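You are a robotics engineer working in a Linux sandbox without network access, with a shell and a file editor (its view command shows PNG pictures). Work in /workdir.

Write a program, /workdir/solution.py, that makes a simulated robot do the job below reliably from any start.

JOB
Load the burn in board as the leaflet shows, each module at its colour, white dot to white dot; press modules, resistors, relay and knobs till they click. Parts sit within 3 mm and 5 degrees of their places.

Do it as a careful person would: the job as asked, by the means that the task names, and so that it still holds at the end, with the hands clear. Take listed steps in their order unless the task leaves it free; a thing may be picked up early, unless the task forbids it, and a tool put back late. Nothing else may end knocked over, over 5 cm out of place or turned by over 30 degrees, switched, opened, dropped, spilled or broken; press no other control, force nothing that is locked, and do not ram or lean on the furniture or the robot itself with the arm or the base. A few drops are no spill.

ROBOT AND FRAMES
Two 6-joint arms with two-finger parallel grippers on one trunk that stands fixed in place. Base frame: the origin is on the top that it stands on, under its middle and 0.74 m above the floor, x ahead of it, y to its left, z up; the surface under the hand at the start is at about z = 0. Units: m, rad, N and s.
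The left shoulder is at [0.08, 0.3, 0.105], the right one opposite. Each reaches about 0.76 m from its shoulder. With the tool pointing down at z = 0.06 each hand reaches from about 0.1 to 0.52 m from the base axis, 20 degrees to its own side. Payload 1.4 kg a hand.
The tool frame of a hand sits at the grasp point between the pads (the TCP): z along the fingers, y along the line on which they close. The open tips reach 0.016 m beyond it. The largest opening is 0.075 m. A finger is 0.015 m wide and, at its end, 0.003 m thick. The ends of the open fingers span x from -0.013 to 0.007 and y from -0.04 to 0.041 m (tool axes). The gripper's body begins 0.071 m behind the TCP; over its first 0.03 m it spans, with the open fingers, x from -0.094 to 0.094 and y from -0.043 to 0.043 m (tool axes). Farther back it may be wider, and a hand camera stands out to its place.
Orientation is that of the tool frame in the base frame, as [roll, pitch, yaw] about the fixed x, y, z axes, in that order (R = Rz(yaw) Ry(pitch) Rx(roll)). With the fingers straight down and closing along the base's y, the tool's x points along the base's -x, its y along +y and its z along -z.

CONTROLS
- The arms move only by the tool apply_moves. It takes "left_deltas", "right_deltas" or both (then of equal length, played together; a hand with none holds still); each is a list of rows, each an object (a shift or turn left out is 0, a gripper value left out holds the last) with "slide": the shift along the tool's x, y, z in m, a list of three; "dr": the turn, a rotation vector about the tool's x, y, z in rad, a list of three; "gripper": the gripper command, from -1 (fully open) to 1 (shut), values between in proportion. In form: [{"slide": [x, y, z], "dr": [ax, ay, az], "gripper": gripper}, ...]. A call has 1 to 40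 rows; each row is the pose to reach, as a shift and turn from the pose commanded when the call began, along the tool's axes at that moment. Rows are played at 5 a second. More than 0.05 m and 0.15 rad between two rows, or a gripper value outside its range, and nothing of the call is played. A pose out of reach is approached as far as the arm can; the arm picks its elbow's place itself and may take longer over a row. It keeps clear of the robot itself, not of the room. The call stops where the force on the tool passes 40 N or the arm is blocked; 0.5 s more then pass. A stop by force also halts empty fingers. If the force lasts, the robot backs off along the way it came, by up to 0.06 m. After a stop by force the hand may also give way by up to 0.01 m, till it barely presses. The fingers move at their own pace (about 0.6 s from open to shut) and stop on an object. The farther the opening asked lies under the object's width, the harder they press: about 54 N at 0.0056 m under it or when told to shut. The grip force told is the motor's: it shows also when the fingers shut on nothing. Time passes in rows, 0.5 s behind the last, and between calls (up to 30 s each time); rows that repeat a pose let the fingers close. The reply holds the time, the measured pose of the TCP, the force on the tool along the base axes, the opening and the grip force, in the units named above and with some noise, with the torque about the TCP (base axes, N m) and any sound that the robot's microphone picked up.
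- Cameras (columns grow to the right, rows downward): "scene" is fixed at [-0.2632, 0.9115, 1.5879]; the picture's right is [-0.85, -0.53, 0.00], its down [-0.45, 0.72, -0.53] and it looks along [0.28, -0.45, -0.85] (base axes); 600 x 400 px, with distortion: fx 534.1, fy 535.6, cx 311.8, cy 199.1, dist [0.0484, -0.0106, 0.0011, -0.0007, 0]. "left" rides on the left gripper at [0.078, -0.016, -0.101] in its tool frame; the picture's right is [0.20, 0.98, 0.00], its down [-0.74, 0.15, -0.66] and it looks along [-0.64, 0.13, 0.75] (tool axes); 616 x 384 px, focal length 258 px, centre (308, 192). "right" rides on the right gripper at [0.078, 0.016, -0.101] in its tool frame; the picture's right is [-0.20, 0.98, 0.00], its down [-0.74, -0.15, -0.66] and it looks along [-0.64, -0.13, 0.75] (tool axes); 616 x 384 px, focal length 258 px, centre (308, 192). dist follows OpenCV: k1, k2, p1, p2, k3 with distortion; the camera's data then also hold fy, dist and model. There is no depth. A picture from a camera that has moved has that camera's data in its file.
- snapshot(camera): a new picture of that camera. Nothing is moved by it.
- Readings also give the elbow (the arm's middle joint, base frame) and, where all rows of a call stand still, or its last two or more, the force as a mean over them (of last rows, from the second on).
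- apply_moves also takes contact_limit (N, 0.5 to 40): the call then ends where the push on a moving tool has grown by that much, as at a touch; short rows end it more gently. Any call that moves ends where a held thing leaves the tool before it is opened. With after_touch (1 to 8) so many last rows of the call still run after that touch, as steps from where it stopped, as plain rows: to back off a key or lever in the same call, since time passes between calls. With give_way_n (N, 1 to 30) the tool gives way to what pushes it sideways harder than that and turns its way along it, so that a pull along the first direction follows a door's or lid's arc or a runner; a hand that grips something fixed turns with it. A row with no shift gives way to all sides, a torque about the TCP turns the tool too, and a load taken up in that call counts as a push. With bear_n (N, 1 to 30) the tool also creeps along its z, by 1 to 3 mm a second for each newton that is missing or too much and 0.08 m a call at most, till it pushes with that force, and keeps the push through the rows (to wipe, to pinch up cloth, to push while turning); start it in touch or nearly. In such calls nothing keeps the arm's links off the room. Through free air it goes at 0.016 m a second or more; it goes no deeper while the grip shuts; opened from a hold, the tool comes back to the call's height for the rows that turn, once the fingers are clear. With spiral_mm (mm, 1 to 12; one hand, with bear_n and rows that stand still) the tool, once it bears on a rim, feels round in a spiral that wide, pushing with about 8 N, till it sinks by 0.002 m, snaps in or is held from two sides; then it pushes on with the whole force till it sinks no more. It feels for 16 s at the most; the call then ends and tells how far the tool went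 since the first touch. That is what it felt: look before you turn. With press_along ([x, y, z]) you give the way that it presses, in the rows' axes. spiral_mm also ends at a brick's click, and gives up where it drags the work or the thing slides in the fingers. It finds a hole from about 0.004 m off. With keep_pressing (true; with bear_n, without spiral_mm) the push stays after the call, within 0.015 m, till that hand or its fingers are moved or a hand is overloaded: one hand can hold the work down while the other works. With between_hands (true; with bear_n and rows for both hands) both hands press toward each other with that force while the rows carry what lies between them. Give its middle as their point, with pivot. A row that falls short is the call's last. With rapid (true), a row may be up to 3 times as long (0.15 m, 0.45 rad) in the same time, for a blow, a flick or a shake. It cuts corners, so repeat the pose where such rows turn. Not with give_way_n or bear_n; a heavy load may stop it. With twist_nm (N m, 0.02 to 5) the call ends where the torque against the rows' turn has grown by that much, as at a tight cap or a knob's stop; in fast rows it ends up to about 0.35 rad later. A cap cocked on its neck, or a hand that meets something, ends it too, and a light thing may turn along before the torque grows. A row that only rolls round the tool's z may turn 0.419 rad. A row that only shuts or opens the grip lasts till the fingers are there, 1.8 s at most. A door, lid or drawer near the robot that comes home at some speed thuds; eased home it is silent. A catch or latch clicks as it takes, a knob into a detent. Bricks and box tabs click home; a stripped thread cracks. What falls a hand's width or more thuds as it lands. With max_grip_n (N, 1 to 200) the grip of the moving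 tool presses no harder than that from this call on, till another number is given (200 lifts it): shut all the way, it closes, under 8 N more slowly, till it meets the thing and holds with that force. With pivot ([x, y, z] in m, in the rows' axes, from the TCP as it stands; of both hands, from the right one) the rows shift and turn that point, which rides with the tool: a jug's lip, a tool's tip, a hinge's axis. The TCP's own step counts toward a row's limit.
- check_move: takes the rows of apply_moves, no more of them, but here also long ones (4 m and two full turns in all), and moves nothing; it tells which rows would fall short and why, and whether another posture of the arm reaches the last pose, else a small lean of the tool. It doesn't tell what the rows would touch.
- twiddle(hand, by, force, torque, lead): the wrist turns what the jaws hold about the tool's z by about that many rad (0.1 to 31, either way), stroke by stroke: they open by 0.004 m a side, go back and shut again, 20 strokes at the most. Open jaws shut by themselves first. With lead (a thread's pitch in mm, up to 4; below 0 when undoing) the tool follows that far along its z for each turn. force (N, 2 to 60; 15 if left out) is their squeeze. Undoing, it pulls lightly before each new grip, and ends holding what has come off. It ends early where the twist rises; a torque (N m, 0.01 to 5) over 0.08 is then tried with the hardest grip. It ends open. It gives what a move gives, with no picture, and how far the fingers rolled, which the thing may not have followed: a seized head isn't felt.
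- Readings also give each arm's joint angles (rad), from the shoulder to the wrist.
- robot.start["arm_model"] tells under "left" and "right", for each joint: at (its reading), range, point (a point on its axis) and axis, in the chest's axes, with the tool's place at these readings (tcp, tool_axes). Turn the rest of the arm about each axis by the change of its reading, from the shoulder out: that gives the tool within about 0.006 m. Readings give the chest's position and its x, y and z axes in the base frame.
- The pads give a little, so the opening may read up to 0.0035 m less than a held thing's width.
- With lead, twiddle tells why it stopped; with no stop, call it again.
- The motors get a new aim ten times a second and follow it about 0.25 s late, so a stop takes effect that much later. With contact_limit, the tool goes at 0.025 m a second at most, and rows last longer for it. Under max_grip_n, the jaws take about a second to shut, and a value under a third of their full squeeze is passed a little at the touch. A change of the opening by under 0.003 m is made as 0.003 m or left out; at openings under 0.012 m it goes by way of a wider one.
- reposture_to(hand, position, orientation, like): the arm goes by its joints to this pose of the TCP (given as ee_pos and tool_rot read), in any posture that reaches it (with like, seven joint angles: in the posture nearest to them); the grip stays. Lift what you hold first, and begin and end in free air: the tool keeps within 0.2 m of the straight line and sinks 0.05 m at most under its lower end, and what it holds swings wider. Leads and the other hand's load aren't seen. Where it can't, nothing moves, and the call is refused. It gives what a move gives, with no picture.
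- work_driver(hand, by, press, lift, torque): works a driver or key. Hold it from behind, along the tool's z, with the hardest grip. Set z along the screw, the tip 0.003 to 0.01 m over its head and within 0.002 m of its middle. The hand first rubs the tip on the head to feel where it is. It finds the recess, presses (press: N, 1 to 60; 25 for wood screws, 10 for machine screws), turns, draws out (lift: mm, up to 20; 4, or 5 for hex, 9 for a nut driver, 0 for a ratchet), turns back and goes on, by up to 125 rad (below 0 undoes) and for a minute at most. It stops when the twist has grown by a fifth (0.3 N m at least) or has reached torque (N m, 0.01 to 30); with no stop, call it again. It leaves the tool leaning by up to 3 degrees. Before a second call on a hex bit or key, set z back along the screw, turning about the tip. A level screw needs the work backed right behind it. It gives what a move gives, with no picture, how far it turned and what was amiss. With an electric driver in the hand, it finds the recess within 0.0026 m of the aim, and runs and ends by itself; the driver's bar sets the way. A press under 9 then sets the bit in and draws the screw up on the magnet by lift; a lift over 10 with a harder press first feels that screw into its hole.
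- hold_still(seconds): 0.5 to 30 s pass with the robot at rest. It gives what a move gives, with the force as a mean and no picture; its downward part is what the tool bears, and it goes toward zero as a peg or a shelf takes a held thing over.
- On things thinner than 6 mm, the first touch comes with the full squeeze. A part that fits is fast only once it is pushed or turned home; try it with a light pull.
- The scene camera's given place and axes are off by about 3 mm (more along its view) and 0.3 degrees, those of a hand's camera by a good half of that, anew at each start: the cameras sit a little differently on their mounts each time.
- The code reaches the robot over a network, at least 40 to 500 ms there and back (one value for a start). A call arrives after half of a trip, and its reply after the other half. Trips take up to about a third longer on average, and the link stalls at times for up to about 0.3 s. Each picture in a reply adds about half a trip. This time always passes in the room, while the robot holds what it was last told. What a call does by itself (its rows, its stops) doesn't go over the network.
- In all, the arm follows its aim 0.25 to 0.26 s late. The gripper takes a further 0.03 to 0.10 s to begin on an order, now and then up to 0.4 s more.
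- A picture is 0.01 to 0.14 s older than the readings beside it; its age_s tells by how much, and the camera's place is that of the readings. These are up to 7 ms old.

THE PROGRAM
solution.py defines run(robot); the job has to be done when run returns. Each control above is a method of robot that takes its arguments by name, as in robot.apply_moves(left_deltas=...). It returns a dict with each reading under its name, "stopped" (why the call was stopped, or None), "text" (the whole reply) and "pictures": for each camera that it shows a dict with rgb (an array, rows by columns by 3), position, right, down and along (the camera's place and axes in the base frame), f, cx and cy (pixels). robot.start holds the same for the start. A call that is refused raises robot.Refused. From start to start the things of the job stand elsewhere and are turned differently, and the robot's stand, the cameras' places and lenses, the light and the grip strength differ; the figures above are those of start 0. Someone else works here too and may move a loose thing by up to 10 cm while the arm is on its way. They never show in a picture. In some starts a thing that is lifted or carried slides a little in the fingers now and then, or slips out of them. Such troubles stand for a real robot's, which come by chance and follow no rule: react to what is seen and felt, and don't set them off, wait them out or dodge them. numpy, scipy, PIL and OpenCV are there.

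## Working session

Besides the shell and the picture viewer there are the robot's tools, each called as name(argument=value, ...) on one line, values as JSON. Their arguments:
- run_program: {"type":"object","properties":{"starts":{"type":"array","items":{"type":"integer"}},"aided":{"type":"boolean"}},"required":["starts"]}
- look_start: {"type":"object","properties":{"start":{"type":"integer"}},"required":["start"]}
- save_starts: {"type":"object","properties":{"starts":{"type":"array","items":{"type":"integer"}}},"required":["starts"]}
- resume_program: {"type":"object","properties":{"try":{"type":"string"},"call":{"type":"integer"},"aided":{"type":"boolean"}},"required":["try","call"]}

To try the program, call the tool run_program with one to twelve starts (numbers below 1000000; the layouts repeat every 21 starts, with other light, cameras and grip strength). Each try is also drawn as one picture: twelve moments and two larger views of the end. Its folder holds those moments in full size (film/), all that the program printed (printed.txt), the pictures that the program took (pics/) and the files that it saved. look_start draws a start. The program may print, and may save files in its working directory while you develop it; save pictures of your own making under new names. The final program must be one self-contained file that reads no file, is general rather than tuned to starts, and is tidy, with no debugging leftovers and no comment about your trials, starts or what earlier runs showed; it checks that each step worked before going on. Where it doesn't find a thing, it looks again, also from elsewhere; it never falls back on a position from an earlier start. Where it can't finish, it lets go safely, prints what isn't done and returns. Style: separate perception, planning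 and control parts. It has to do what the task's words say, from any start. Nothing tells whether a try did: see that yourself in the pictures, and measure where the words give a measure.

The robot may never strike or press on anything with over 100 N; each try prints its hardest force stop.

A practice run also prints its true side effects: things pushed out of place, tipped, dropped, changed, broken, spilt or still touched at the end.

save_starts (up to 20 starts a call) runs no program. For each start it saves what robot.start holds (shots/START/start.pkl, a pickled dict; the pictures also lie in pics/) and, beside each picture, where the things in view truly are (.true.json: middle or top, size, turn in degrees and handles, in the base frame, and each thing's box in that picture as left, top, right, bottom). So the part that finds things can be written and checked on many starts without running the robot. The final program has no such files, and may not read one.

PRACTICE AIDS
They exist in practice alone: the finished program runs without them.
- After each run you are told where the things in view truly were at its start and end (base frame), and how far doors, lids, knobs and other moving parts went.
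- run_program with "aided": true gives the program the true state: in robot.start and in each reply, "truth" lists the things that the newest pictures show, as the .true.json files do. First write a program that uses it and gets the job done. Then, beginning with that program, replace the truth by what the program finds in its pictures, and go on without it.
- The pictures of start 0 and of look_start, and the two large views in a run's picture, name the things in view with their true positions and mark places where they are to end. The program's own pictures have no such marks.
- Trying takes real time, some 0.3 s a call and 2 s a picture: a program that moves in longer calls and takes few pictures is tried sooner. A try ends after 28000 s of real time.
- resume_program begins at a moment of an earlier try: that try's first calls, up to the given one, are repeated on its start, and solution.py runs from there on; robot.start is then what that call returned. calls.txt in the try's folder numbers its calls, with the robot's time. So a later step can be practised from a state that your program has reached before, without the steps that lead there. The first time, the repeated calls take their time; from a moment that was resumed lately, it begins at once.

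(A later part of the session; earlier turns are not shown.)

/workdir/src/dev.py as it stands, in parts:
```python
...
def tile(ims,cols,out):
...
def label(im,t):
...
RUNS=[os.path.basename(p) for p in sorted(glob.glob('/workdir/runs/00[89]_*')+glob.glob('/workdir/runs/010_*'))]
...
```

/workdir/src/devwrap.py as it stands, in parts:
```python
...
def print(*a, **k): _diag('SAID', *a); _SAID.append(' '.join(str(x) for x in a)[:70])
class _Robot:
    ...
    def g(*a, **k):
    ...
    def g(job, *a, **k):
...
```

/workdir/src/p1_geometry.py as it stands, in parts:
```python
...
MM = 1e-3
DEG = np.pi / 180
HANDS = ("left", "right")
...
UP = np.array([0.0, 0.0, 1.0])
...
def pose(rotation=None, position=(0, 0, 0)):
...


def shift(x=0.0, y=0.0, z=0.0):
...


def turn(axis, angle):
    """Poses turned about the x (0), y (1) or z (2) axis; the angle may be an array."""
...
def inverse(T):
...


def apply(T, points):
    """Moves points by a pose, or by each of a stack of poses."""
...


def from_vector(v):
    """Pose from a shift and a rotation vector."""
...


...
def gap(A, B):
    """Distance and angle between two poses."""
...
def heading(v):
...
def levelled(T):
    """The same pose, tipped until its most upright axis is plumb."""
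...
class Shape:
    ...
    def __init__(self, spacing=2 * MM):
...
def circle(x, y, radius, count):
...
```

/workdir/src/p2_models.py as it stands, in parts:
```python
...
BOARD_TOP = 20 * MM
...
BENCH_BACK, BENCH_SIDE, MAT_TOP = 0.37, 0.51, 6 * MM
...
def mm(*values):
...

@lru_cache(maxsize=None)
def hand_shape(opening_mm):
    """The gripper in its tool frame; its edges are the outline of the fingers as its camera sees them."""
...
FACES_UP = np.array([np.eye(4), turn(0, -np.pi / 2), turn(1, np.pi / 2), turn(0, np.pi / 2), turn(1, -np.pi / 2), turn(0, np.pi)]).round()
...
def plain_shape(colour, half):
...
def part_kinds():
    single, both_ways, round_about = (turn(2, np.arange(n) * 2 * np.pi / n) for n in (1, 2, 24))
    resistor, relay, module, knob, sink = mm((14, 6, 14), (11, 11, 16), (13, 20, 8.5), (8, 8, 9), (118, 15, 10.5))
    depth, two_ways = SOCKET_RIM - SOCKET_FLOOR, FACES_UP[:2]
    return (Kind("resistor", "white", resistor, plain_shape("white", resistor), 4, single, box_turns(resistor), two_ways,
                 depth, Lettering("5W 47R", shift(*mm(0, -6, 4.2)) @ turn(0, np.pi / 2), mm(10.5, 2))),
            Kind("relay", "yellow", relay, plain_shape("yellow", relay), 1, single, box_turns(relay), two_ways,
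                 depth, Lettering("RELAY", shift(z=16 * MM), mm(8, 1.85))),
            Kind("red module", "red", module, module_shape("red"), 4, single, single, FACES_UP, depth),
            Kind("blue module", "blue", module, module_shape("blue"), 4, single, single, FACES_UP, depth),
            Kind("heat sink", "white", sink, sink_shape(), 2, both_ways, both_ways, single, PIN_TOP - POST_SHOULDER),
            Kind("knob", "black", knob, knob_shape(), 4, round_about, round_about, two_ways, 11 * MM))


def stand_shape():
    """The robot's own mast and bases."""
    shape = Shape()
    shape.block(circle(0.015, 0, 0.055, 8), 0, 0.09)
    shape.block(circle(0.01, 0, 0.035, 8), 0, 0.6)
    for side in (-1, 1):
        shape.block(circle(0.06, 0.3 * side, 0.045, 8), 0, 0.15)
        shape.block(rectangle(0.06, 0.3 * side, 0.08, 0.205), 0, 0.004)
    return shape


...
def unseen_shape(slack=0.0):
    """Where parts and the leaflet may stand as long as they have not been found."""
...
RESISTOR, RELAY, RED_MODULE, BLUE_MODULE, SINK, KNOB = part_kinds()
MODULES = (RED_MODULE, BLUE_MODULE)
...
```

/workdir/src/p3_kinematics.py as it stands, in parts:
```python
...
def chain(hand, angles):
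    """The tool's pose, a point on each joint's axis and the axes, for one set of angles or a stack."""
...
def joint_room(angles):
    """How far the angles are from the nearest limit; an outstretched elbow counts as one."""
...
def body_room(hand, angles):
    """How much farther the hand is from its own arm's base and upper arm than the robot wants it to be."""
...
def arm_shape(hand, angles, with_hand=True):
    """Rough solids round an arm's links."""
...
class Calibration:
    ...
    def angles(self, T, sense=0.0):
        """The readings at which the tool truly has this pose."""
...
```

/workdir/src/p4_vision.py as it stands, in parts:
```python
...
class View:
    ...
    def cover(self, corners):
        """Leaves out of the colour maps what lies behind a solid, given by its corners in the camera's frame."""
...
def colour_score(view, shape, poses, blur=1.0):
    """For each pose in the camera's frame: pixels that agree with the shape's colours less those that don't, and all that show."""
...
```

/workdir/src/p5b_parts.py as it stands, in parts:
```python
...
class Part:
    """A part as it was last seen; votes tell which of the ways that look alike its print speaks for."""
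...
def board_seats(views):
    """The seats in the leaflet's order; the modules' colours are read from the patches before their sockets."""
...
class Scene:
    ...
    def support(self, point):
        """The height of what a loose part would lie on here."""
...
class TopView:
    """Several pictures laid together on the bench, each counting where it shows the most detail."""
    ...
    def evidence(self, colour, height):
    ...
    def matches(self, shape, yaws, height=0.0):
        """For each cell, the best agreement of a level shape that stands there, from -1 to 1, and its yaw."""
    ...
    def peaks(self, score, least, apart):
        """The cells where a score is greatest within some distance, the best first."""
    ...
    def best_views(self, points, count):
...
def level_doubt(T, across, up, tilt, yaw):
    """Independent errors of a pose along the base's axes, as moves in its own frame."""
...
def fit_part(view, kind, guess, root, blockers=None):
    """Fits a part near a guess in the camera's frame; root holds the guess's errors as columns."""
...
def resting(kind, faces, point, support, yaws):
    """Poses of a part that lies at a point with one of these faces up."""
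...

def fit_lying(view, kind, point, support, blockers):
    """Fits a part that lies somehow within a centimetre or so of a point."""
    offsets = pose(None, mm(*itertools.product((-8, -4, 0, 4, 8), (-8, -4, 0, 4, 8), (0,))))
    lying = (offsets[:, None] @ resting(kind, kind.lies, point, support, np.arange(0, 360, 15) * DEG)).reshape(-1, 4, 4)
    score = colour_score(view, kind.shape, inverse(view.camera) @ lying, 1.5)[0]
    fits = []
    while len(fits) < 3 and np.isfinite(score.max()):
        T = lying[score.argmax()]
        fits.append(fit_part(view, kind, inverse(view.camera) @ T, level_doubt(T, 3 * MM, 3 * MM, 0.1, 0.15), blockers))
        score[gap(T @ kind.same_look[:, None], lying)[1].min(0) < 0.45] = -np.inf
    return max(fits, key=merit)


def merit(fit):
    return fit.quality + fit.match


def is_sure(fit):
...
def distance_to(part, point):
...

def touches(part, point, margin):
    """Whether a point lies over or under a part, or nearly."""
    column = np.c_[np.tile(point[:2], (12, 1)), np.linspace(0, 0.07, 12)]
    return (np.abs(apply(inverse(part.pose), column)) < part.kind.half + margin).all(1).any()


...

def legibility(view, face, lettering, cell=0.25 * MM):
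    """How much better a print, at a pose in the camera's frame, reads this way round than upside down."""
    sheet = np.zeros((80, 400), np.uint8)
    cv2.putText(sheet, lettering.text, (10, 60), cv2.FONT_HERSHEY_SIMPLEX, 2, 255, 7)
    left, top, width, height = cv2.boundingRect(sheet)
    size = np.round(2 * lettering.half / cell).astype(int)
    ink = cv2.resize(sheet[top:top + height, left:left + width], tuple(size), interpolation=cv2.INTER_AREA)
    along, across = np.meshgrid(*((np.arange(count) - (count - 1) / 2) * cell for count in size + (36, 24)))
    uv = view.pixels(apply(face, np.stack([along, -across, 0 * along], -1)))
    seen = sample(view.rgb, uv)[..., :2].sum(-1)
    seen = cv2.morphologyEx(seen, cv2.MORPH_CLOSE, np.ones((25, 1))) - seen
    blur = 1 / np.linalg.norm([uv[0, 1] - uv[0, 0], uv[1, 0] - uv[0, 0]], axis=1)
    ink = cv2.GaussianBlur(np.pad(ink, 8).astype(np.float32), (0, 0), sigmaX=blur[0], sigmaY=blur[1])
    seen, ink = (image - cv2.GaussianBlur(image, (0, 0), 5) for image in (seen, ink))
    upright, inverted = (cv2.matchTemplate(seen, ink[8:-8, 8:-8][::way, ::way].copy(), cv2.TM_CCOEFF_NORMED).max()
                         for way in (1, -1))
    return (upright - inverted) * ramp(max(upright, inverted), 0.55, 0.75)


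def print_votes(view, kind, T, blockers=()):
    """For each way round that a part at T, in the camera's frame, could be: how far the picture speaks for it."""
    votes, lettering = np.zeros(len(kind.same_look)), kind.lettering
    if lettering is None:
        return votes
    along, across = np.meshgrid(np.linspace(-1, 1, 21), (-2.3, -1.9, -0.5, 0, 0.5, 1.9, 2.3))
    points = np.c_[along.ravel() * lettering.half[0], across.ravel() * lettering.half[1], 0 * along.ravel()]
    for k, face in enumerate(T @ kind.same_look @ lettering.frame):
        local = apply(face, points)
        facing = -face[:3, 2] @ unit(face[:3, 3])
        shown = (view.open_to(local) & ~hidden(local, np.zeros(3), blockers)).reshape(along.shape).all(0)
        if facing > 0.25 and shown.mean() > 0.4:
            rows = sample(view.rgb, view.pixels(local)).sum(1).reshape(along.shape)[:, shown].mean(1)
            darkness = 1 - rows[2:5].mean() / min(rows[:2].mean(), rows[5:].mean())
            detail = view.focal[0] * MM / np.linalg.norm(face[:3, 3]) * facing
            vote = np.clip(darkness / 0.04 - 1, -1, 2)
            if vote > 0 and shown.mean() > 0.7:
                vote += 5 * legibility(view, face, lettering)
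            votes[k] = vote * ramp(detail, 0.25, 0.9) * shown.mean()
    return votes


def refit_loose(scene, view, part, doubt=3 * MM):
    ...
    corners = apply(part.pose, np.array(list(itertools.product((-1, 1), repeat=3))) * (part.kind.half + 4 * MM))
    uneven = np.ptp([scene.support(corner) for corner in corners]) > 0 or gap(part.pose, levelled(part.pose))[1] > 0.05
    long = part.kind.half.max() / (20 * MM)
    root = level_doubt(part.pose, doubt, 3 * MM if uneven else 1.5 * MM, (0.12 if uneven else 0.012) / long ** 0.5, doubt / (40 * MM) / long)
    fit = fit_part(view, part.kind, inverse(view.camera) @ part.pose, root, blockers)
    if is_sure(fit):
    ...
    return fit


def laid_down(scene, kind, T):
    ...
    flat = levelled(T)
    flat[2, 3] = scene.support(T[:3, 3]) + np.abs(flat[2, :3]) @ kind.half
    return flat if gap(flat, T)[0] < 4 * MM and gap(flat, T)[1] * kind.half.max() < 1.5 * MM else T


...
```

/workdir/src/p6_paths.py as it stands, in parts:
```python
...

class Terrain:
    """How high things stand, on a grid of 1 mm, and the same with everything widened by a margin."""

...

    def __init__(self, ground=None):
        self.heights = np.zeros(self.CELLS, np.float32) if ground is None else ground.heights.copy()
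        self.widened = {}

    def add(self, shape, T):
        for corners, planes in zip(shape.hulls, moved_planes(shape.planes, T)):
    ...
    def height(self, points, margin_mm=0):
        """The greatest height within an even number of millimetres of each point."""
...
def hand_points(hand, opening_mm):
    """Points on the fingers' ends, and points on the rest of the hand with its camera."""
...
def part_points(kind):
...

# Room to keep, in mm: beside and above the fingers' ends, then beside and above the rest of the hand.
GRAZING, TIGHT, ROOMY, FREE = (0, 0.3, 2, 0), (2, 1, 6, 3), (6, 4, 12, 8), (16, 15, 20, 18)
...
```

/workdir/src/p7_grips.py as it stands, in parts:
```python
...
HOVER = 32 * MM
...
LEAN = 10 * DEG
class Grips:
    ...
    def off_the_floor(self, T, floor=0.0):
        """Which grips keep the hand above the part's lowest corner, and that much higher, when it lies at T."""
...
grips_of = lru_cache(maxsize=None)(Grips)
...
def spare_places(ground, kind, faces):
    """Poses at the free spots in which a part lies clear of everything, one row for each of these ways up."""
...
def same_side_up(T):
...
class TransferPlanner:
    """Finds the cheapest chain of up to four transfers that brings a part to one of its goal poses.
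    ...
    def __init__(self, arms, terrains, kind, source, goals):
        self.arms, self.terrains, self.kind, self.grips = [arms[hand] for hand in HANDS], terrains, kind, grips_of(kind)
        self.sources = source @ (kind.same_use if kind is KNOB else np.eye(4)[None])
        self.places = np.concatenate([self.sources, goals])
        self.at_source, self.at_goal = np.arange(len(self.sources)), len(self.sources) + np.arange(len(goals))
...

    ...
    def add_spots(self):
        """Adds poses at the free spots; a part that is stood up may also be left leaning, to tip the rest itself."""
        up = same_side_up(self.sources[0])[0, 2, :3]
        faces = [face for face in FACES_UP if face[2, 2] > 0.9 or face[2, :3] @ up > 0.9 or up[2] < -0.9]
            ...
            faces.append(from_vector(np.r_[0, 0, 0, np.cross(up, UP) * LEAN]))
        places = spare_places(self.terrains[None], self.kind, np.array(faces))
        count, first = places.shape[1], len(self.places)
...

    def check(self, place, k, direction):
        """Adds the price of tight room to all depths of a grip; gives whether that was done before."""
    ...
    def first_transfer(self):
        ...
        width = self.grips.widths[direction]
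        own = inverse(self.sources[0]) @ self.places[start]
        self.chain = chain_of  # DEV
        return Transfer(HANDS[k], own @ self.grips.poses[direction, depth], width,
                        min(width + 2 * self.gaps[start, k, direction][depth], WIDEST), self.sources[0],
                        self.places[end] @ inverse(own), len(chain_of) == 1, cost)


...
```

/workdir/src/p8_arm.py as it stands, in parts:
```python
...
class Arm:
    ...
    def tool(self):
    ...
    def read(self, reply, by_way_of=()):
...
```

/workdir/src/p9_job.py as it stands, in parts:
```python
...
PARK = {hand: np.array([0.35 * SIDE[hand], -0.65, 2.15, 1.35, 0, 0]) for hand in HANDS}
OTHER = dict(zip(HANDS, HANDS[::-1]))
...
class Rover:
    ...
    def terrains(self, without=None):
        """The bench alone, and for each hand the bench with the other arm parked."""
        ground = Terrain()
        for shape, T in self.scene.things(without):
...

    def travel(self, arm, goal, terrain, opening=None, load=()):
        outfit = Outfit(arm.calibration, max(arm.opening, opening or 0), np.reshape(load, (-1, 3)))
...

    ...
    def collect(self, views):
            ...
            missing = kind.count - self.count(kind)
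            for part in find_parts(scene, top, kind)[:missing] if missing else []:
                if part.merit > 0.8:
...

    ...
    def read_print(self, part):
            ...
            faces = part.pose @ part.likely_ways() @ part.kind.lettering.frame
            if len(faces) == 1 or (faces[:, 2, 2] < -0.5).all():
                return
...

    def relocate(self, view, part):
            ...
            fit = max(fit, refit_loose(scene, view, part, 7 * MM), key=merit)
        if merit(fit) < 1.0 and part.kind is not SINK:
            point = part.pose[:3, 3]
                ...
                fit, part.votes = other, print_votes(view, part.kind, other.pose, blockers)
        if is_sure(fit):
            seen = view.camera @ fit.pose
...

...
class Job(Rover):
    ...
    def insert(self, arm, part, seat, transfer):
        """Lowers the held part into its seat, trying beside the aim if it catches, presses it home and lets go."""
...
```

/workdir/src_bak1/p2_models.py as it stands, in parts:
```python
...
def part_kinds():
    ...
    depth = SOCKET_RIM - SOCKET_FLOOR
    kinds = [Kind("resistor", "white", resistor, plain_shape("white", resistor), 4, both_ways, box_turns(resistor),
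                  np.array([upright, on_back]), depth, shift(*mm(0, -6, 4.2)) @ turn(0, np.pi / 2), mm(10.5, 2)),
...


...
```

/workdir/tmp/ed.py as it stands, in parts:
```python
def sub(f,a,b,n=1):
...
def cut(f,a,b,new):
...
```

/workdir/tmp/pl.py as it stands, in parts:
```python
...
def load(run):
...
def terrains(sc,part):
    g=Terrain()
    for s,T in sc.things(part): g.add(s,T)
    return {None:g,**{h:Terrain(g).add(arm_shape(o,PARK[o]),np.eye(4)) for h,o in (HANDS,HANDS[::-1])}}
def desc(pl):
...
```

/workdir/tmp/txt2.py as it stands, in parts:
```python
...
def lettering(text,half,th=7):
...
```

```bash
cd /workdir && PYTHONPATH=tmp python - <<'EOF'
from ed import *
# Terrain and surface points go to the geometry
s=open('src/p6_paths.py').read()
i=s.index('class Terrain:');j=s.index('@lru_cache(maxsize=None)\ndef hand_points')
block=s[i:j];s=s[:i]+s[j:]
i=s.index('@lru_cache(maxsize=None)\ndef part_points');j=s.index('# Room to keep')
pp=s[i:j];s=s[:i]+s[j:];open('src/p6_paths.py','w').write(s)
open('src/p1_geometry.py','a').write('\n'+block.rstrip()+'\n')
sub('src/p2_models.py','def stand_shape():',pp+'def stand_shape():')
f='src/p1_geometry.py'
sub(f,'''    def __init__(self, ground=None):
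        self.heights = np.zeros(self.CELLS, np.float32) if ground is None else ground.heights.copy()
        self.widened = {}
''','''    def __init__(self, things, ground=None):
        self.heights = np.zeros(self.CELLS, np.float32) if ground is None else ground.heights.copy()
        self.widened = {}
        for shape, T in things:
            self.add(shape, T)
''')
sub(f,'''        self.widened = {}
        return self
''','')
f='src/p9_job.py'
cut(f,'        ground = Terrain()','    def travel(','''        unseen = [] if self.scene.surveyed else [(unseen_shape(self.scene.slack), self.scene.bench)]
        ground = Terrain(self.scene.things(without) + unseen)
        return {None: ground, **{hand: Terrain([(arm_shape(other, PARK[other]), np.eye(4))], ground) for hand, other in OTHER.items()}}

''')
sub('tmp/pl.py','''    g=Terrain()
    for s,T in sc.things(part): g.add(s,T)
    return {None:g,**{h:Terrain(g).add(arm_shape(o,PARK[o]),np.eye(4)) for h,o in (HANDS,HANDS[::-1])}}''','''    g=Terrain(sc.things(part))
    return {None:g,**{h:Terrain([(arm_shape(o,PARK[o]),np.eye(4))],g) for h,o in (HANDS,HANDS[::-1])}}''')
# resistor both ways
f='src/p2_models.py'
sub(f,'''    single, both_ways, round_about = (turn(2, np.arange(n) * 2 * np.pi / n) for n in (1, 2, 24))
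''','''    single, both_ways, round_about = (turn(2, np.arange(n) * 2 * np.pi / n).round(12) for n in (1, 2, 24))
''')
sub(f,'plain_shape("white", resistor), 4, single,','plain_shape("white", resistor), 4, both_ways,')
f='src/p5b_parts.py'
sub(f,'''    for k, face in enumerate(T @ kind.same_look @ lettering.frame):
        local''','''    for (k, way), use in itertools.product(enumerate(kind.same_look), kind.same_use):
        face = T @ (way @ use) @ lettering.frame
        local''')
sub(f,"            votes[k] = vote *","            votes[k] += vote *")
sub('src/p9_job.py',"if len(faces) == 1 or","if len(faces) == len(part.kind.same_use) or")
# spots by the goal's up face
f='src/p7_grips.py'
cut(f,'        up = same_side_up(self.sources[0])','        places = spare_places(self.terrains[None]','''        wanted = same_side_up(self.places[self.at_goal[0]])[0]
        up, wanted_up = same_side_up(self.sources[0])[0, 2, :3], wanted[2, :3]
        faces = [wanted] + [face for face in FACES_UP if face[2, :3] @ wanted_up < 0.9 and (face[2, :3] @ up > 0.9 or up @ wanted_up < -0.9)]
        leaning = abs(up @ wanted_up) < 0.1
        if leaning:
            faces.append(wanted @ from_vector(np.r_[0, 0, 0, np.cross(up, wanted_up) * LEAN]))
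''')
sub(f,'''        self.sources = source @ (kind.same_use if kind is KNOB else np.eye(4)[None])
''','''        self.source, self.sources = source, source[None]
        if kind is KNOB:
            self.sources = source @ turn(2, heading(source[2])) @ kind.same_use
''')
sub(f,"own = inverse(self.sources[0]) @ self.places[start]","own = inverse(self.source) @ self.places[start]")
sub(f,"WIDEST), self.sources[0],","WIDEST), self.source,")
# tumbled parts
f='src/p5b_parts.py'
cut(f,'def fit_lying(','def merit(','''def tumbled(kind, flat, ground, count=6000):
    """Poses round these flat ones, most of them aslant, each of which rests on the ground."""
    rng = np.random.default_rng(0)
    poses = flat[rng.integers(len(flat), size=count)]
    turns = rng.standard_normal((count, 3)) * rng.choice((0.2, 1, 1), (count, 1)) * (0.3, 0.3, 0.1) / length_of(kind) ** 0.5
    poses[:, :3, :3] = Rotation.from_rotvec(turns).as_matrix() @ poses[:, :3, :3]
    poses[:, :2, 3] += rng.standard_normal((count, 2)) * 5 * MM
    points = apply(poses, part_points(kind)[::1 + len(part_points(kind)) // 200])
    poses[:, 2, 3] += (ground.height(points) - points[..., 2]).max(1)
    return poses


def length_of(kind):
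    """How many times longer than a module a part is, at least 1."""
    return max(kind.half.max() / (20 * MM), 1.0)


def fit_likeliest(view, kind, poses, blockers):
    """Fits a part from those of many poses that match the picture's colours best."""
    local = inverse(view.camera) @ poses
    score = np.concatenate([colour_score(view, kind.shape, local[k:k + 1000], 1.5)[0] for k in range(0, len(local), 1000)])
    fits = []
    while len(fits) < 3 and np.isfinite(score.max()):
        k = score.argmax()
        root = level_doubt(poses[k], 3 * MM, 3 * MM, 0.1 / length_of(kind), 0.15 / length_of(kind))
        fits.append(fit_part(view, kind, local[k], root, blockers))
        score[gap(poses[k] @ kind.same_look[:, None], poses)[1].min(0) < 0.45 / length_of(kind)] = -np.inf
    return max(fits, key=merit)


def fit_lying(scene, view, kind, point, yaw, without=None):
    """Fits a part that lies somehow within a centimetre or so of a point: flat or, once parts may have fallen, aslant."""
    things = scene.things(without)
    blockers = scene.blockers(view, pose(None, point), kind.half.max() * 2, things)
    offsets = pose(None, mm(*itertools.product((-8, -4, 0, 4, 8), (-8, -4, 0, 4, 8), (0,))))
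    yaws = yaw + np.arange(0, 360, 360 if kind is SINK else 15) * DEG
    flat = (offsets[:, None] @ resting(kind, kind.lies, point, scene.support(point), yaws)).reshape(-1, 4, 4)
    fit = fit_likeliest(view, kind, flat, blockers)
    if merit(fit) < 1.5 and scene.surveyed:
        other = fit_likeliest(view, kind, tumbled(kind, flat, Terrain(things)), blockers)
        fit = other if merit(other) > merit(fit) + 0.1 else fit
    return fit, blockers


''')
cut(f,'def touches(','def legibility(','''def overlaps(part, other):
    """Whether two parts claim the same room."""
    return min(distance_to(part, other.pose[:3, 3]), distance_to(other, part.pose[:3, 3])) < 3 * MM


def without_known(scene, view, colour):
    """A view whose colour maps leave out the known parts that have this colour."""
    view = copy.copy(view)
    view.free, view.maps = view.free.copy(), {}
    for part in scene.parts:
        for corners in part.kind.shape.hulls if colour in part.kind.shape.patches else ():
            local = apply(inverse(view.camera) @ part.pose, corners)
            if local[:, 2].min() > 0.03:
                view.cover(local)
    return view


def candidates(scene, top, kind, on_board):
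    """Places on the bench or the board where the colours hint at a part of this kind, each with a yaw, the likeliest first."""
    floor = on_board * (BOARD_TOP + (20 * MM if kind in (SINK, KNOB) else 10 * MM))
    if kind is SINK:
        score, yaws = top.matches(kind.shape, np.arange(0, 180, 2) * DEG, floor + kind.half[2])
        cells = top.peaks(score, -0.1, 0.02)
    else:
        seen, size = top.evidence(kind.colour, floor + kind.half.min() * 1.5), np.median(kind.half) / top.CELL
        if kind in MODULES:
            seen = cv2.morphologyEx(seen, cv2.MORPH_CLOSE, cv2.getStructuringElement(cv2.MORPH_ELLIPSE, (9, 9)))
        score = cv2.GaussianBlur(seen, (0, 0), 0.75 * size) - cv2.GaussianBlur(seen, (0, 0), 2.2 * size)
        cells, yaws = top.peaks(score, 0.2, 0.012), 0 * score
    for cell in cells:
        point = top.grid[cell] + floor * UP
        x, y, _ = point - scene.bench[:3, 3]
        if x < BENCH_BACK and abs(y) < BENCH_SIDE - 0.02 and (scene.support(point) > MAT_TOP) == on_board:
            if all(distance_to(part, point + kind.half.min() * UP) > 3 * MM for part in scene.parts):
                yield point, yaws[cell]


def find_parts(scene, views, kind):
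    """Loose parts of a kind that are not known yet, the surest first."""
    top, found = TopView(scene, [without_known(scene, view, kind.colour) for view in views]), []
    places = list(itertools.islice(candidates(scene, top, kind, False), 4 if scene.surveyed else kind.count + 6))
    places += itertools.islice(candidates(scene, top, kind, True), 4 if scene.surveyed else 0)
    for point, yaw in places:
        fits = []
        for view in top.best_views(point + mm((0, 0, 20), (15, 0, 5), (-15, 0, 5), (0, 15, 5), (0, -15, 5)), 2):
            fit, _ = fit_lying(scene, view, kind, point, yaw)
            doubts = sum(other is kind and np.linalg.norm((place - point)[:2]) < 0.02 for other, place in scene.phantoms)
            if is_sure(fit):
                fits.append(Part(kind, view.camera @ fit.pose, merit(fit) - 0.3 * doubts))
        found += sorted(fits, key=lambda part: -part.merit)[:1]
    kept = []
    for part in sorted(found, key=lambda part: -part.merit):
        if not any(overlaps(part, other) for other in scene.parts + kept):
            kept.append(part)
    return kept


''')
sub(f,'''    uneven = np.ptp([scene.support(corner) for corner in corners]) > 0 or gap(part.pose, levelled(part.pose))[1] > 0.05
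    long = part.kind.half.max() / (20 * MM)
''','''    supports, long = [scene.support(corner) for corner in corners], length_of(part.kind)
    uneven = np.ptp(supports) > 0 or max(supports) > MAT_TOP or gap(part.pose, levelled(part.pose))[1] > 0.05
''')
sub(f,"    return flat if gap(flat, T)[0] < 4 * MM and","    return flat if flat[2, 3] < BOARD_TOP + 5 * MM and gap(flat, T)[0] < 4 * MM and")
f='src/p9_job.py'
sub(f,"find_parts(scene, top, kind)","find_parts(scene, views, kind)")
cut(f,'        if merit(fit) < 1.0 and part.kind is not SINK:','        if is_sure(fit):','''        if merit(fit) < 1.0:
            other, blockers = fit_lying(scene, view, part.kind, part.pose[:3, 3], heading(part.pose[:3, 0]), part)
            if merit(other) > merit(fit) + 0.15:
                fit, part.votes = other, print_votes(view, part.kind, other.pose, blockers)
''')
EOF
python tmp/undef.py; (python tmp/pl.py 0 2 > tmp/pl0.txt 2>&1 &) ; python tmp/pl.py 1 2 > tmp/pl1.txt 2>&1; sleep 20; cat tmp/pl0.txt tmp/pl1.txt | cut -c1-330
```

```text
undefined set()
unused ['move_board']
write-only attributes {'chain', 'force'}
unknown attributes set()
start0  L-40>40L:3.7 LL30>-50L-10>-10:5.5 L-40>-40L30>-50L-10>-10:6.6 L5>5R30>-50R-10>-10:7.0 R-25>-25L30>-50R-10>-10:5.1 L:1.8 L:1.8 L:2.0 LR:3.6 L:1.8 L:1.8 L:1.8 L:1.9 R-15>-15:1.9 R-10>-10:1.7 L:1.7 R:1.5 L-20>-20:2.0 R:1.5 t 13.1 max 3.9
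start22  L-10>-10L-40>40L-10>-10:5.4 L-25>-25R-40>40R-10>-10:5.6 L-5>-5L30>-50R-5>-5:5.2 L5>5R-40>40R:5.1 RR-40>40R:4.7 L:2.0 L5>5R:3.6 LR:3.4 L-5>-5R:3.4 L:1.8 L:1.9 L-25>-25R:3.6 LR:3.4 R-5>-5:1.5 R:1.5 R15>15:1.9 R30>30R:3.3 R:1.6 R:1.5 t 43.2 max 8.6
start24  L-40>40L-5>-5:3.5 L30>-50L-5>-5:3.5 L-5>-5L30>-50L-10>-10:5.2 L-5>-5L30>-50L-10>-10:5.5 RR-45>35R-10>-10:4.9 L:1.9 L:1.8 L:1.9 L:2.0 L:2.1 L:1.8 L:1.8 L:1.8 L-10>-10:1.8 R-20>-20:1.9 L:1.5 R5>5:1.5 R20>20:2.5 R:1.5 t 11.0 max 3.4
start27  L-40>40L-10>-10:3.8 L10>10L30>-50R-10>-10:5.6 L-40>40R-15>-15:4.7 L5>5R-40>40R-5>-5:5.1 R-40>40R-5>-5:3.2 L:1.9 LR:3.6 R:3.0 LR:3.4 L:1.9 L:2.0 R:1.8 LR:3.4 R-5>-5:1.9 R-20>-20:2.0 R10>10:1.8 R:1.5 R10>10:1.7 R:1.5 t 17.3 max 4.1
start30  L5>5L30>-50L-10>-10:5.3 R-40>40R-15>-15:3.9 L-10>-10R-40>40R-10>-10:5.8 R30>-50R5>5:3.5 R-40>40R:3.2 L:3.1 FAIL(red module 0.56 0.33) LR:3.6 L-5>-5R:3.4 L:1.8 L:1.9 L-20>-20R:3.5 LR:3.4 R-10>-10:1.6 R-5>-5:1.5 L-5>-5:1.5 R-40>-40R-5>-5:3.3 R10>10:1.7 R-15>-15:1.8 t 12.5 max 2.8
start28  L30>-50L-5>-5:3.5 LL35>-45R:5.4 L-40>40L5>5:5.0 L-40>-40L35>-45R:5.8 R40>-40R:3.2 L:2.0 L:1.9 R:2.8 R:3.4 L:1.8 L:1.8 L:3.0 R:2.3 R:1.5 R:1.5 R:1.5 R:1.5 R:1.5 R:1.5 t 25.7 max 7.1
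start33  LL30>-50L-10>-10:5.7 L35>-45R-10>-10:3.6 R-40>40R5>5:3.5 R-10>-10R30>-50R-5>-5:5.7 RR-45>35R:4.7 L:2.0 L-26>-30R:3.8 L0>-5R:3.8 LR:3.4 L:1.8 R:1.9 R:1.8 LR:3.4 R:2.0 R:1.5 R5>5:1.7 R:1.5 R:1.5 R:1.5 t 20.6 max 4.2
start35  L30>-50L-10>-10:4.1 L-40>40R-15>-15:4.0 L-40>40R-15>-15:3.7 L-5>-5L30>-50R-5>-5:5.1 R-40>40R-5>-5:3.9 L:1.9 L:2.2 L-10>-10R:3.5 LR:3.4 FAIL(red module 0.67 0.25) L:1.9 L:2.1 LR:3.4 R-5>-5:1.5 R:1.5 L5>5:1.7 R:1.5 R5>5:1.6 R10>10:1.9 t 12.0 max 2.2
start38  L-10>-10L30>-50L-10>-10:5.7 L-40>-40L30>-50R-10>-10:5.7 L35>-45R-10>-10:3.8 L30>-50R-5>-5:3.5 R-10>-10L-45>35R-5>-5:4.7 L:1.9 L:2.3 LR:3.4 LR:3.4 L:1.8 L:1.9 L-20>-20R:3.5 LR:3.4 R-5>-5:1.8 R:1.5 L-5>-5:1.5 R:1.5 R10>10:1.8 R:1.5 t 13.9 max 4.6
start5  L-5>-5L30>-50L-5>-5:5.1 L-40>40L-10>-10:3.6 L-20>-20L30>-50R-10>-10:5.5 L-20>-20:2.2 L-40>40R:4.4 L:2.3 L:1.8 L:2.0 LR:3.4 L:1.8 L:1.8 L:2.3 L:2.9 R-10>-10:1.7 R-5>-5:1.5 R20>20:2.3 R:1.5 R10>10:1.8 R:1.5 t 19.3 max 5.8
start23  L30>-50L-10>-10:3.6 L5>5L30>-50L-10>-10:5.3 L-5>-5L30>-50R-10>-10:5.2 L-5>-5L30>-50R-5>-5:5.1 R30>-50R-5>-5:3.8 L:2.8 L:2.0 L0>5R:3.5 LR:4.7 L:2.8 L:2.2 L-20>-20R:3.9 R-5>-5:1.5 R:1.5 R10>10:1.8 R:1.7 R10>10:1.7 R:1.5 t 17.2 max 4.5
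start25  L30>-50R-10>-10:3.7 L-30>-30L30>-50R-5>-5:5.4 L30>-50R-5>-5:4.7 L-40>40R:4.5 R-40>40R:3.2 L:2.5 LR:3.4 LR:3.4 LR:3.4 L:2.3 L:2.2 L-20>-20R:3.5 R2>10R:5.1 R:1.5 R:1.5 R15>15:2.3 R-25>-25:3.0 R35>35R:4.0 R:1.5 t 15.4 max 4.1
start29  L-5>-5L30>-50L-10>-10:5.2 L-20>-20L30>-50R-10>-10:5.5 L-40>-40L30>-50R-10>-10:5.6 L30>-50R-5>-5:3.5 RR40>-40R:4.7 L:1.9 L-15>-25R:3.9 L-15>-15R:3.5 LR:3.4 L:1.8 L-8>0:1.8 L:2.0 LR:3.4 R-5>-5:1.5 R:1.5 R-20>-20:2.0 R35>35R:3.5 R5>5:1.6 R:1.5 t 18.3 max 3.5
start31  L5>5L30>-50L-5>-5:5.1 L-40>40L-5>-5:3.5 L-25>-25L30>-50L-10>-10:5.5 L30>-50R-15>-15:4.1 R-45>35R-10>-10:3.4 L:1.8 L:1.8 L:1.9 L:2.2 L-35>-35L:3.7 L:1.8 L:2.2 L:2.1 L-5>-5:1.7 R-10>-10:1.7 L15>15:2.1 R5>5:1.5 R20>20:2.4 FAIL(knob 0.14 -0.27) t 12.4 max 3.3
start32  L5>5L-40>40L-10>-10:5.2 L10>10L-40>40L-10>-10:5.4 L5>5L30>-50R-10>-10:5.3 R-20>-20L30>-50R-10>-10:5.5 R-10>-10L-40>40R5>5:4.8 L:1.8 L:2.2 LR:3.6 L-5>-5R:3.4 L:1.8 L:1.8 L:2.1 L-5>-5R:3.4 R-10>-10:1.6 R-5>-5:1.5 R-20>-20:2.2 R-5>-5:1.5 R10>10:1.7 R:1.5 t 17.7 max 4.8
start34  L-25>-25L-40>40L-10>-10:5.5 FAIL(resistor 0.64 0.22) L5>5L30>-50R-10>-10:5.2 L30>-50R:3.4 R-20>-20R40>-40R:4.8 L:1.9 LR:3.5 R:2.1 LR:3.4 L:1.8 L:1.9 R5>5R:3.4 L-7>0:2.3 R-5>-5:1.5 R5>5:1.7 L10>10:1.7 R:1.5 R5>5:1.6 R:1.5 t 30.0 max 11.8
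start37  LL30>-50R-5>-5:5.5 R-20>-20L-40>40R-5>-5:5.2 L-5>-5L30>-50R:5.0 L-40>40R-5>-5:4.5 R-35>45R:4.7 L:2.1 L-5>-5R:3.4 L35>35R:3.8 LR:3.4 L:1.8 L:2.6 L-20>-20R:3.5 LR:3.4 R-5>-5:1.6 R:1.5 R:1.5 R5>5:1.8 R:1.5 R:1.5 t 28.4 max 7.9
start39  L5>5L30>-50L-10>-10:5.2 L-40>40L-10>-10:3.7 L-5>-5L30>-50R-10>-10:5.2 L-25>-25L30>-50R-5>-5:5.3 R-40>40R-5>-5:4.0 L:1.8 L-45>-45L:4.6 L-10>-10R:4.3 LR:3.4 L:1.8 L:1.8 R:1.8 LR:3.4 R-5>-5:1.5 R:1.5 L10>10:1.9 R5>5:1.8 R10>10:1.7 R:1.5 t 10.9 max 2.1
```

```bash
cd /workdir && cat > tmp/fl.py <<'EOF'
import sys;sys.path.insert(0,'/workdir/src');sys.path.insert(0,'/workdir/tmp')
from pl import *
ims=[]
for st,xy in (('start30',(.56,.33)),('start35',(.67,.25)),('start31',(.14,-.27)),('start34',(.64,.22))):
    run=[r for r in RUNS if r.endswith(st)][0];sc=load(run);p=min(sc.parts,key=lambda p:np.linalg.norm(p.pose[:2,3]-xy))
    T=terrains(sc,p);pl=TransferPlanner(sc.arms,T,p.kind,p.pose,(sc.board@shift(0,0,.1))[None])
    a=np.isfinite(pl.prices[pl.at_source]).any(-1).sum((0,2))
    for s in pl.at_source:
        for k in (0,1):
            for d in np.flatnonzero(np.isfinite(pl.prices[s,k]).any(-1)): pl.check(s,k,d)
    b=np.isfinite(pl.prices[pl.at_source]).any(-1).sum((0,2))
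    print(st,p.kind.name,p.pose[:3,3].round(3),'x axis',p.pose[:3,0].round(2),a,b,'leaflet',sc.leaflet[:2,3].round(3),'bench',sc.bench[:2,3].round(3),[(o.kind.name,round(distance_to(o,p.pose[:3,3])/MM)) for o in sc.parts if o is not p and distance_to(o,p.pose[:3,3])<.09])
    h=T[None].heights;c=((p.pose[:2,3]-Terrain.CORNER)/MM).astype(int);im=np.pad(h,200)[c[0]+50:c[0]+350,c[1]+50:c[1]+350][::-1,::-1]
    im=cv2.applyColorMap((np.clip(im/.1,0,1)**.5*255).astype(np.uint8),cv2.COLORMAP_JET).copy()
    q=apply(p.pose,part_points(p.kind))[:,:2]-p.pose[:2,3]
    for u in q/MM: cv2.circle(im,(int(150-u[1]),int(150-u[0])),1,(255,255,255),-1)
    ims.append(label(im,st))
tile(ims,4,'/workdir/tmp/a.png')
EOF
python tmp/fl.py
```

```text
start30 red module [0.563 0.326 0.009] x axis [1.   0.09 0.  ] [7 0] [6 0] leaflet [ 0.55  -0.029] bench [ 0.362 -0.027] []
start35 red module [0.667 0.25  0.009] x axis [-0.31  0.95  0.  ] [2 0] [0 0] leaflet [ 0.532 -0.041] bench [ 0.343 -0.036] []
start31 knob [ 0.137 -0.269  0.009] x axis [1. 0. 0.] [52  0] [0 0] leaflet [0.541 0.07 ] bench [0.354 0.069] [('knob', 74)]
start34 resistor [0.636 0.218 0.006] x axis [-1.    0.01  0.  ] [4 0] [0 0] leaflet [ 0.52  -0.041] bench [ 0.334 -0.035] [('resistor', 88)]
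```

View /workdir/tmp/a.png

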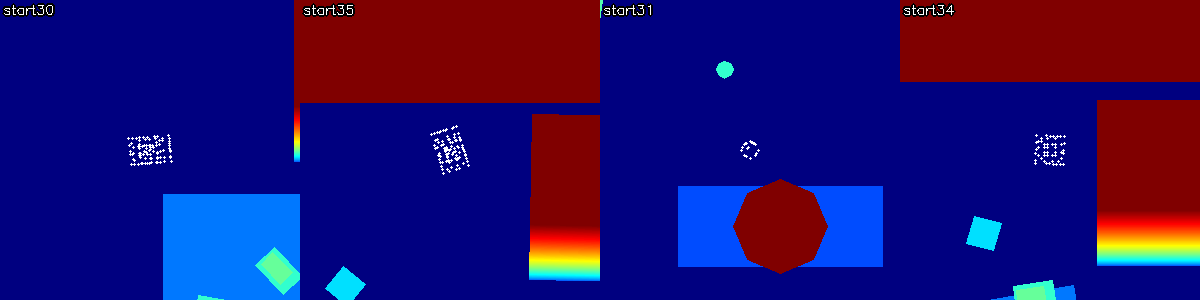

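```bash
cd /workdir && cat > tmp/fl2.py <<'EOF'
import sys;sys.path.insert(0,'/workdir/src');sys.path.insert(0,'/workdir/tmp')
from pl import *
for st,xy,hand in (('start30',(.56,.33),'left'),('start35',(.67,.25),'left'),('start31',(.14,-.27),'right'),('start34',(.64,.22),'left')):
    run=[r for r in RUNS if r.endswith(st)][0];sc=load(run);p=min(sc.parts,key=lambda p:np.linalg.norm(p.pose[:2,3]-xy))
    T=terrains(sc,p)[hand];g=grips_of(p.kind);cal=sc.arms[hand].calibration;rows=[]
    for S in (p.pose@p.kind.same_use if p.kind is KNOB else [p.pose]):
        ok=g.off_the_floor(S)&np.isfinite(g.costs)
        for d in np.flatnonzero(ok.any(1)):
            k=np.flatnonzero(ok[d]);k=k[len(k)//2];tool=S@g.poses[d,k];a=cal.angles(tool)
            if not np.isfinite(a).all(): continue
            r=min(joint_room(a),joint_room(cal.angles(shift(z=HOVER)@tool))+.02);b=body_room(hand,a)
            e,rest=hand_points(hand,round((g.widths[d]+8*MM)/MM));P=apply(tool,rest);J=chain(hand,a)[1]
            rows.append((min(r/.035,b/.005),'w%d z %s room %.3f body %.0f ang %s rest-clear %.0f wrist %.0f'%(g.widths[d]/MM,tool[:3,2].round(2),r,b/MM,a.round(2),(P[:,2]-T.height(P,6)).min()/MM,(J[3:5,2]-T.height(J[3:5],44)).min()/MM)))
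    print(st);[print('  ',t) for _,t in sorted(rows,key=lambda r:-r[0])[:7]]
EOF
python tmp/fl2.py
```

```text
start30
   w40 z [ 0.7   0.06 -0.71] room 0.342 body 262 ang [0.04 0.45 1.87 0.09 0.04 0.07] rest-clear -5 wrist 158
   w40 z [ 0.64  0.06 -0.77] room 0.313 body 254 ang [0.04 0.5  1.75 0.25 0.03 0.08] rest-clear 9 wrist 166
   w40 z [ 0.57  0.05 -0.82] room 0.280 body 245 ang [0.04 0.55 1.62 0.41 0.03 0.08] rest-clear 21 wrist 172
   w40 z [ 0.5   0.04 -0.87] room 0.244 body 232 ang [0.04 0.62 1.48 0.58 0.03 0.08] rest-clear 26 wrist 177
   w40 z [ 0.42  0.04 -0.91] room 0.202 body 215 ang [0.05 0.7  1.32 0.74 0.02 0.08] rest-clear 28 wrist 182
   w40 z [ 0.34  0.03 -0.94] room 0.153 body 191 ang [0.05 0.79 1.14 0.92 0.02 0.08] rest-clear 29 wrist 185
   w40 z [ 0.26  0.02 -0.97] room 0.089 body 158 ang [0.05 0.9  0.92 1.11 0.02 0.08] rest-clear 30 wrist 186
start35
   w26 z [ 0.67  0.22 -0.71] room 0.150 body 252 ang [-0.14  0.89  1.11  0.42  0.35  0.33] rest-clear -29 wrist 167
   w26 z [ 0.61  0.2  -0.77] room 0.091 body 241 ang [-0.13  0.98  0.9   0.62  0.31  0.35] rest-clear -19 wrist 175
   w26 z [ 0.33  0.11 -0.94] room -0.649 body 216 ang [-0.15  1.    0.87  0.97  0.18 -2.71] rest-clear -867 wrist 162
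   w26 z [ 0.4   0.13 -0.91] room -0.652 body 232 ang [-0.16  0.92  1.07  0.78  0.22 -2.71] rest-clear -862 wrist 153
   w26 z [ 0.48  0.15 -0.87] room -0.658 body 243 ang [-0.17  0.86  1.23  0.6   0.26 -2.72] rest-clear -46 wrist 136
   w26 z [ 0.55  0.18 -0.82] room -0.669 body 253 ang [-0.18  0.82  1.36  0.42  0.3  -2.73] rest-clear -55 wrist 81
   w26 z [ 0.61  0.2  -0.77] room -0.684 body 259 ang [-0.19  0.79  1.48  0.25  0.34 -2.74] rest-clear -64 wrist 82
start31
   w16 z [-0.56  0.32 -0.77] room 0.171 body 5 ang [-0.22  0.26  2.36  1.24  0.22 -0.24] rest-clear 7 wrist 122
   w16 z [-0.56  0.32 -0.77] room 0.171 body 5 ang [-0.22  0.26  2.36  1.24  0.22 -0.24] rest-clear 7 wrist 122
   w16 z [-0.5   0.29 -0.82] room 0.197 body 3 ang [-0.2   0.16  2.41  1.21  0.21 -0.27] rest-clear 15 wrist 133
   w16 z [-0.5   0.29 -0.82] room 0.197 body 3 ang [-0.2   0.16  2.41  1.21  0.21 -0.27] rest-clear 15 wrist 133
   w16 z [-0.43  0.25 -0.87] room 0.216 body 2 ang [-0.18  0.06  2.44  1.18  0.19 -0.3 ] rest-clear 18 wrist 145
   w16 z [-0.43  0.25 -0.87] room 0.216 body 2 ang [-0.18  0.06  2.44  1.18  0.19 -0.3 ] rest-clear 18 wrist 145
   w16 z [-0.45  0.45 -0.77] room 0.191 body 2 ang [-0.4   0.21  2.42  1.21  0.27 -0.3 ] rest-clear 7 wrist 122
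start34
   w28 z [ 0.71 -0.01 -0.71] room 0.228 body 263 ang [-0.16  0.72  1.41  0.19  0.14  0.18] rest-clear -107 wrist 149
   w28 z [ 0.64 -0.01 -0.77] room 0.187 body 256 ang [-0.16  0.79  1.25  0.37  0.13  0.19] rest-clear -126 wrist 168
   w28 z [ 0.57 -0.01 -0.82] room 0.133 body 246 ang [-0.15  0.87  1.06  0.57  0.12  0.19] rest-clear -142 wrist 173
   w28 z [ 0.5  -0.01 -0.87] room 0.056 body 218 ang [-0.15  0.99  0.81  0.79  0.1   0.2 ] rest-clear -156 wrist 190
   w28 z [ 0.34 -0.   -0.94] room -0.864 body 236 ang [-0.16  0.8   1.23  0.73  0.09 -2.92] rest-clear -848 wrist 143
   w28 z [ 0.26 -0.   -0.97] room -0.864 body 221 ang [-0.16  0.88  1.04  0.92  0.07 -2.92] rest-clear -872 wrist 162
   w28 z [ 0.42 -0.   -0.91] room -0.865 body 247 ang [-0.17  0.73  1.4   0.54  0.1  -2.92] rest-clear -94 wrist 133
```

```bash
cd /workdir && cat > tmp/fl3.py <<'EOF'
import sys;sys.path.insert(0,'/workdir/src');sys.path.insert(0,'/workdir/tmp')
from pl import *
run=[r for r in RUNS if r.endswith('start30')][0];sc=load(run);seats=board_seats([])
for s in seats[:6]:
    k=s.kind if s.kind not in MODULES else BLUE_MODULE
    p=[p for p in sc.parts if p.kind is k and not p.seated][0];p.seated=True;p.pose=sc.board@s.pose
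print('board',sc.board[:3,3],np.degrees(heading(sc.board[:3,0])))
p=min(sc.parts,key=lambda p:np.linalg.norm(p.pose[:2,3]-(.56,.33)));T=terrains(sc,p);g=grips_of(p.kind)
for s in seats[6:9]:
  S=sc.board@s.pose;ok=g.off_the_floor(S,p.kind.entry)&np.isfinite(g.costs)
  for hand in HANDS:
    cal=sc.arms[hand].calibration;rows=[]
    for d in np.flatnonzero(ok.any(1)):
        k=np.flatnonzero(ok[d]);k=k[0];tool=S@g.poses[d,k];a=cal.angles(tool)
        if not np.isfinite(a).all() or tool[2,2]>-.74: continue
        r=min(joint_room(a),joint_room(cal.angles(shift(z=HOVER)@tool))+.02);b=body_room(hand,a)
        e,rest=hand_points(hand,round((g.widths[d]+6*MM)/MM));P=apply(tool,rest);E=apply(tool,e);t=T[hand]
        if r>0: rows.append(((E[:,2]-t.height(E,2)).min(),'w%d z %s room %.3f ang %s ends %.0f rest %.0f'%(g.widths[d]/MM,tool[:3,2].round(2),r,a.round(2),(E[:,2]-t.height(E,2)).min()/MM,(P[:,2]-t.height(P,6)).min()/MM)))
    print(s.name,S[:3,3].round(3),hand,len(rows));[print('  ',t) for _,t in sorted(rows,key=lambda r:-r[0])[:(14 if s is seats[6] else 2):2]]
EOF
python tmp/fl3.py
```

```text
board [ 0.3624 -0.0273  0.02  ] -90.00925814165487
blue module 2 [ 0.378 -0.003  0.032] left 0
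blue module 2 [ 0.378 -0.003  0.032] right 2
   w26 z [ 0.  0. -1.] room 0.000 ang [ 0.7   0.84  0.95  1.41 -0.03 -0.63] ends 2 rest 24
blue module 3 [ 0.378 -0.051  0.032] left 0
blue module 3 [ 0.378 -0.051  0.032] right 2
   w26 z [ 0.  0. -1.] room 0.122 ang [ 0.62  0.69  1.2   1.31 -0.03 -0.54] ends 2 rest 24
blue module 4 [ 0.378 -0.099  0.032] left 0
blue module 4 [ 0.378 -0.099  0.032] right 3
   w26 z [ 0.  0. -1.] room 0.194 ang [ 0.52  0.59  1.38  1.24 -0.03 -0.45] ends 2 rest 17
```

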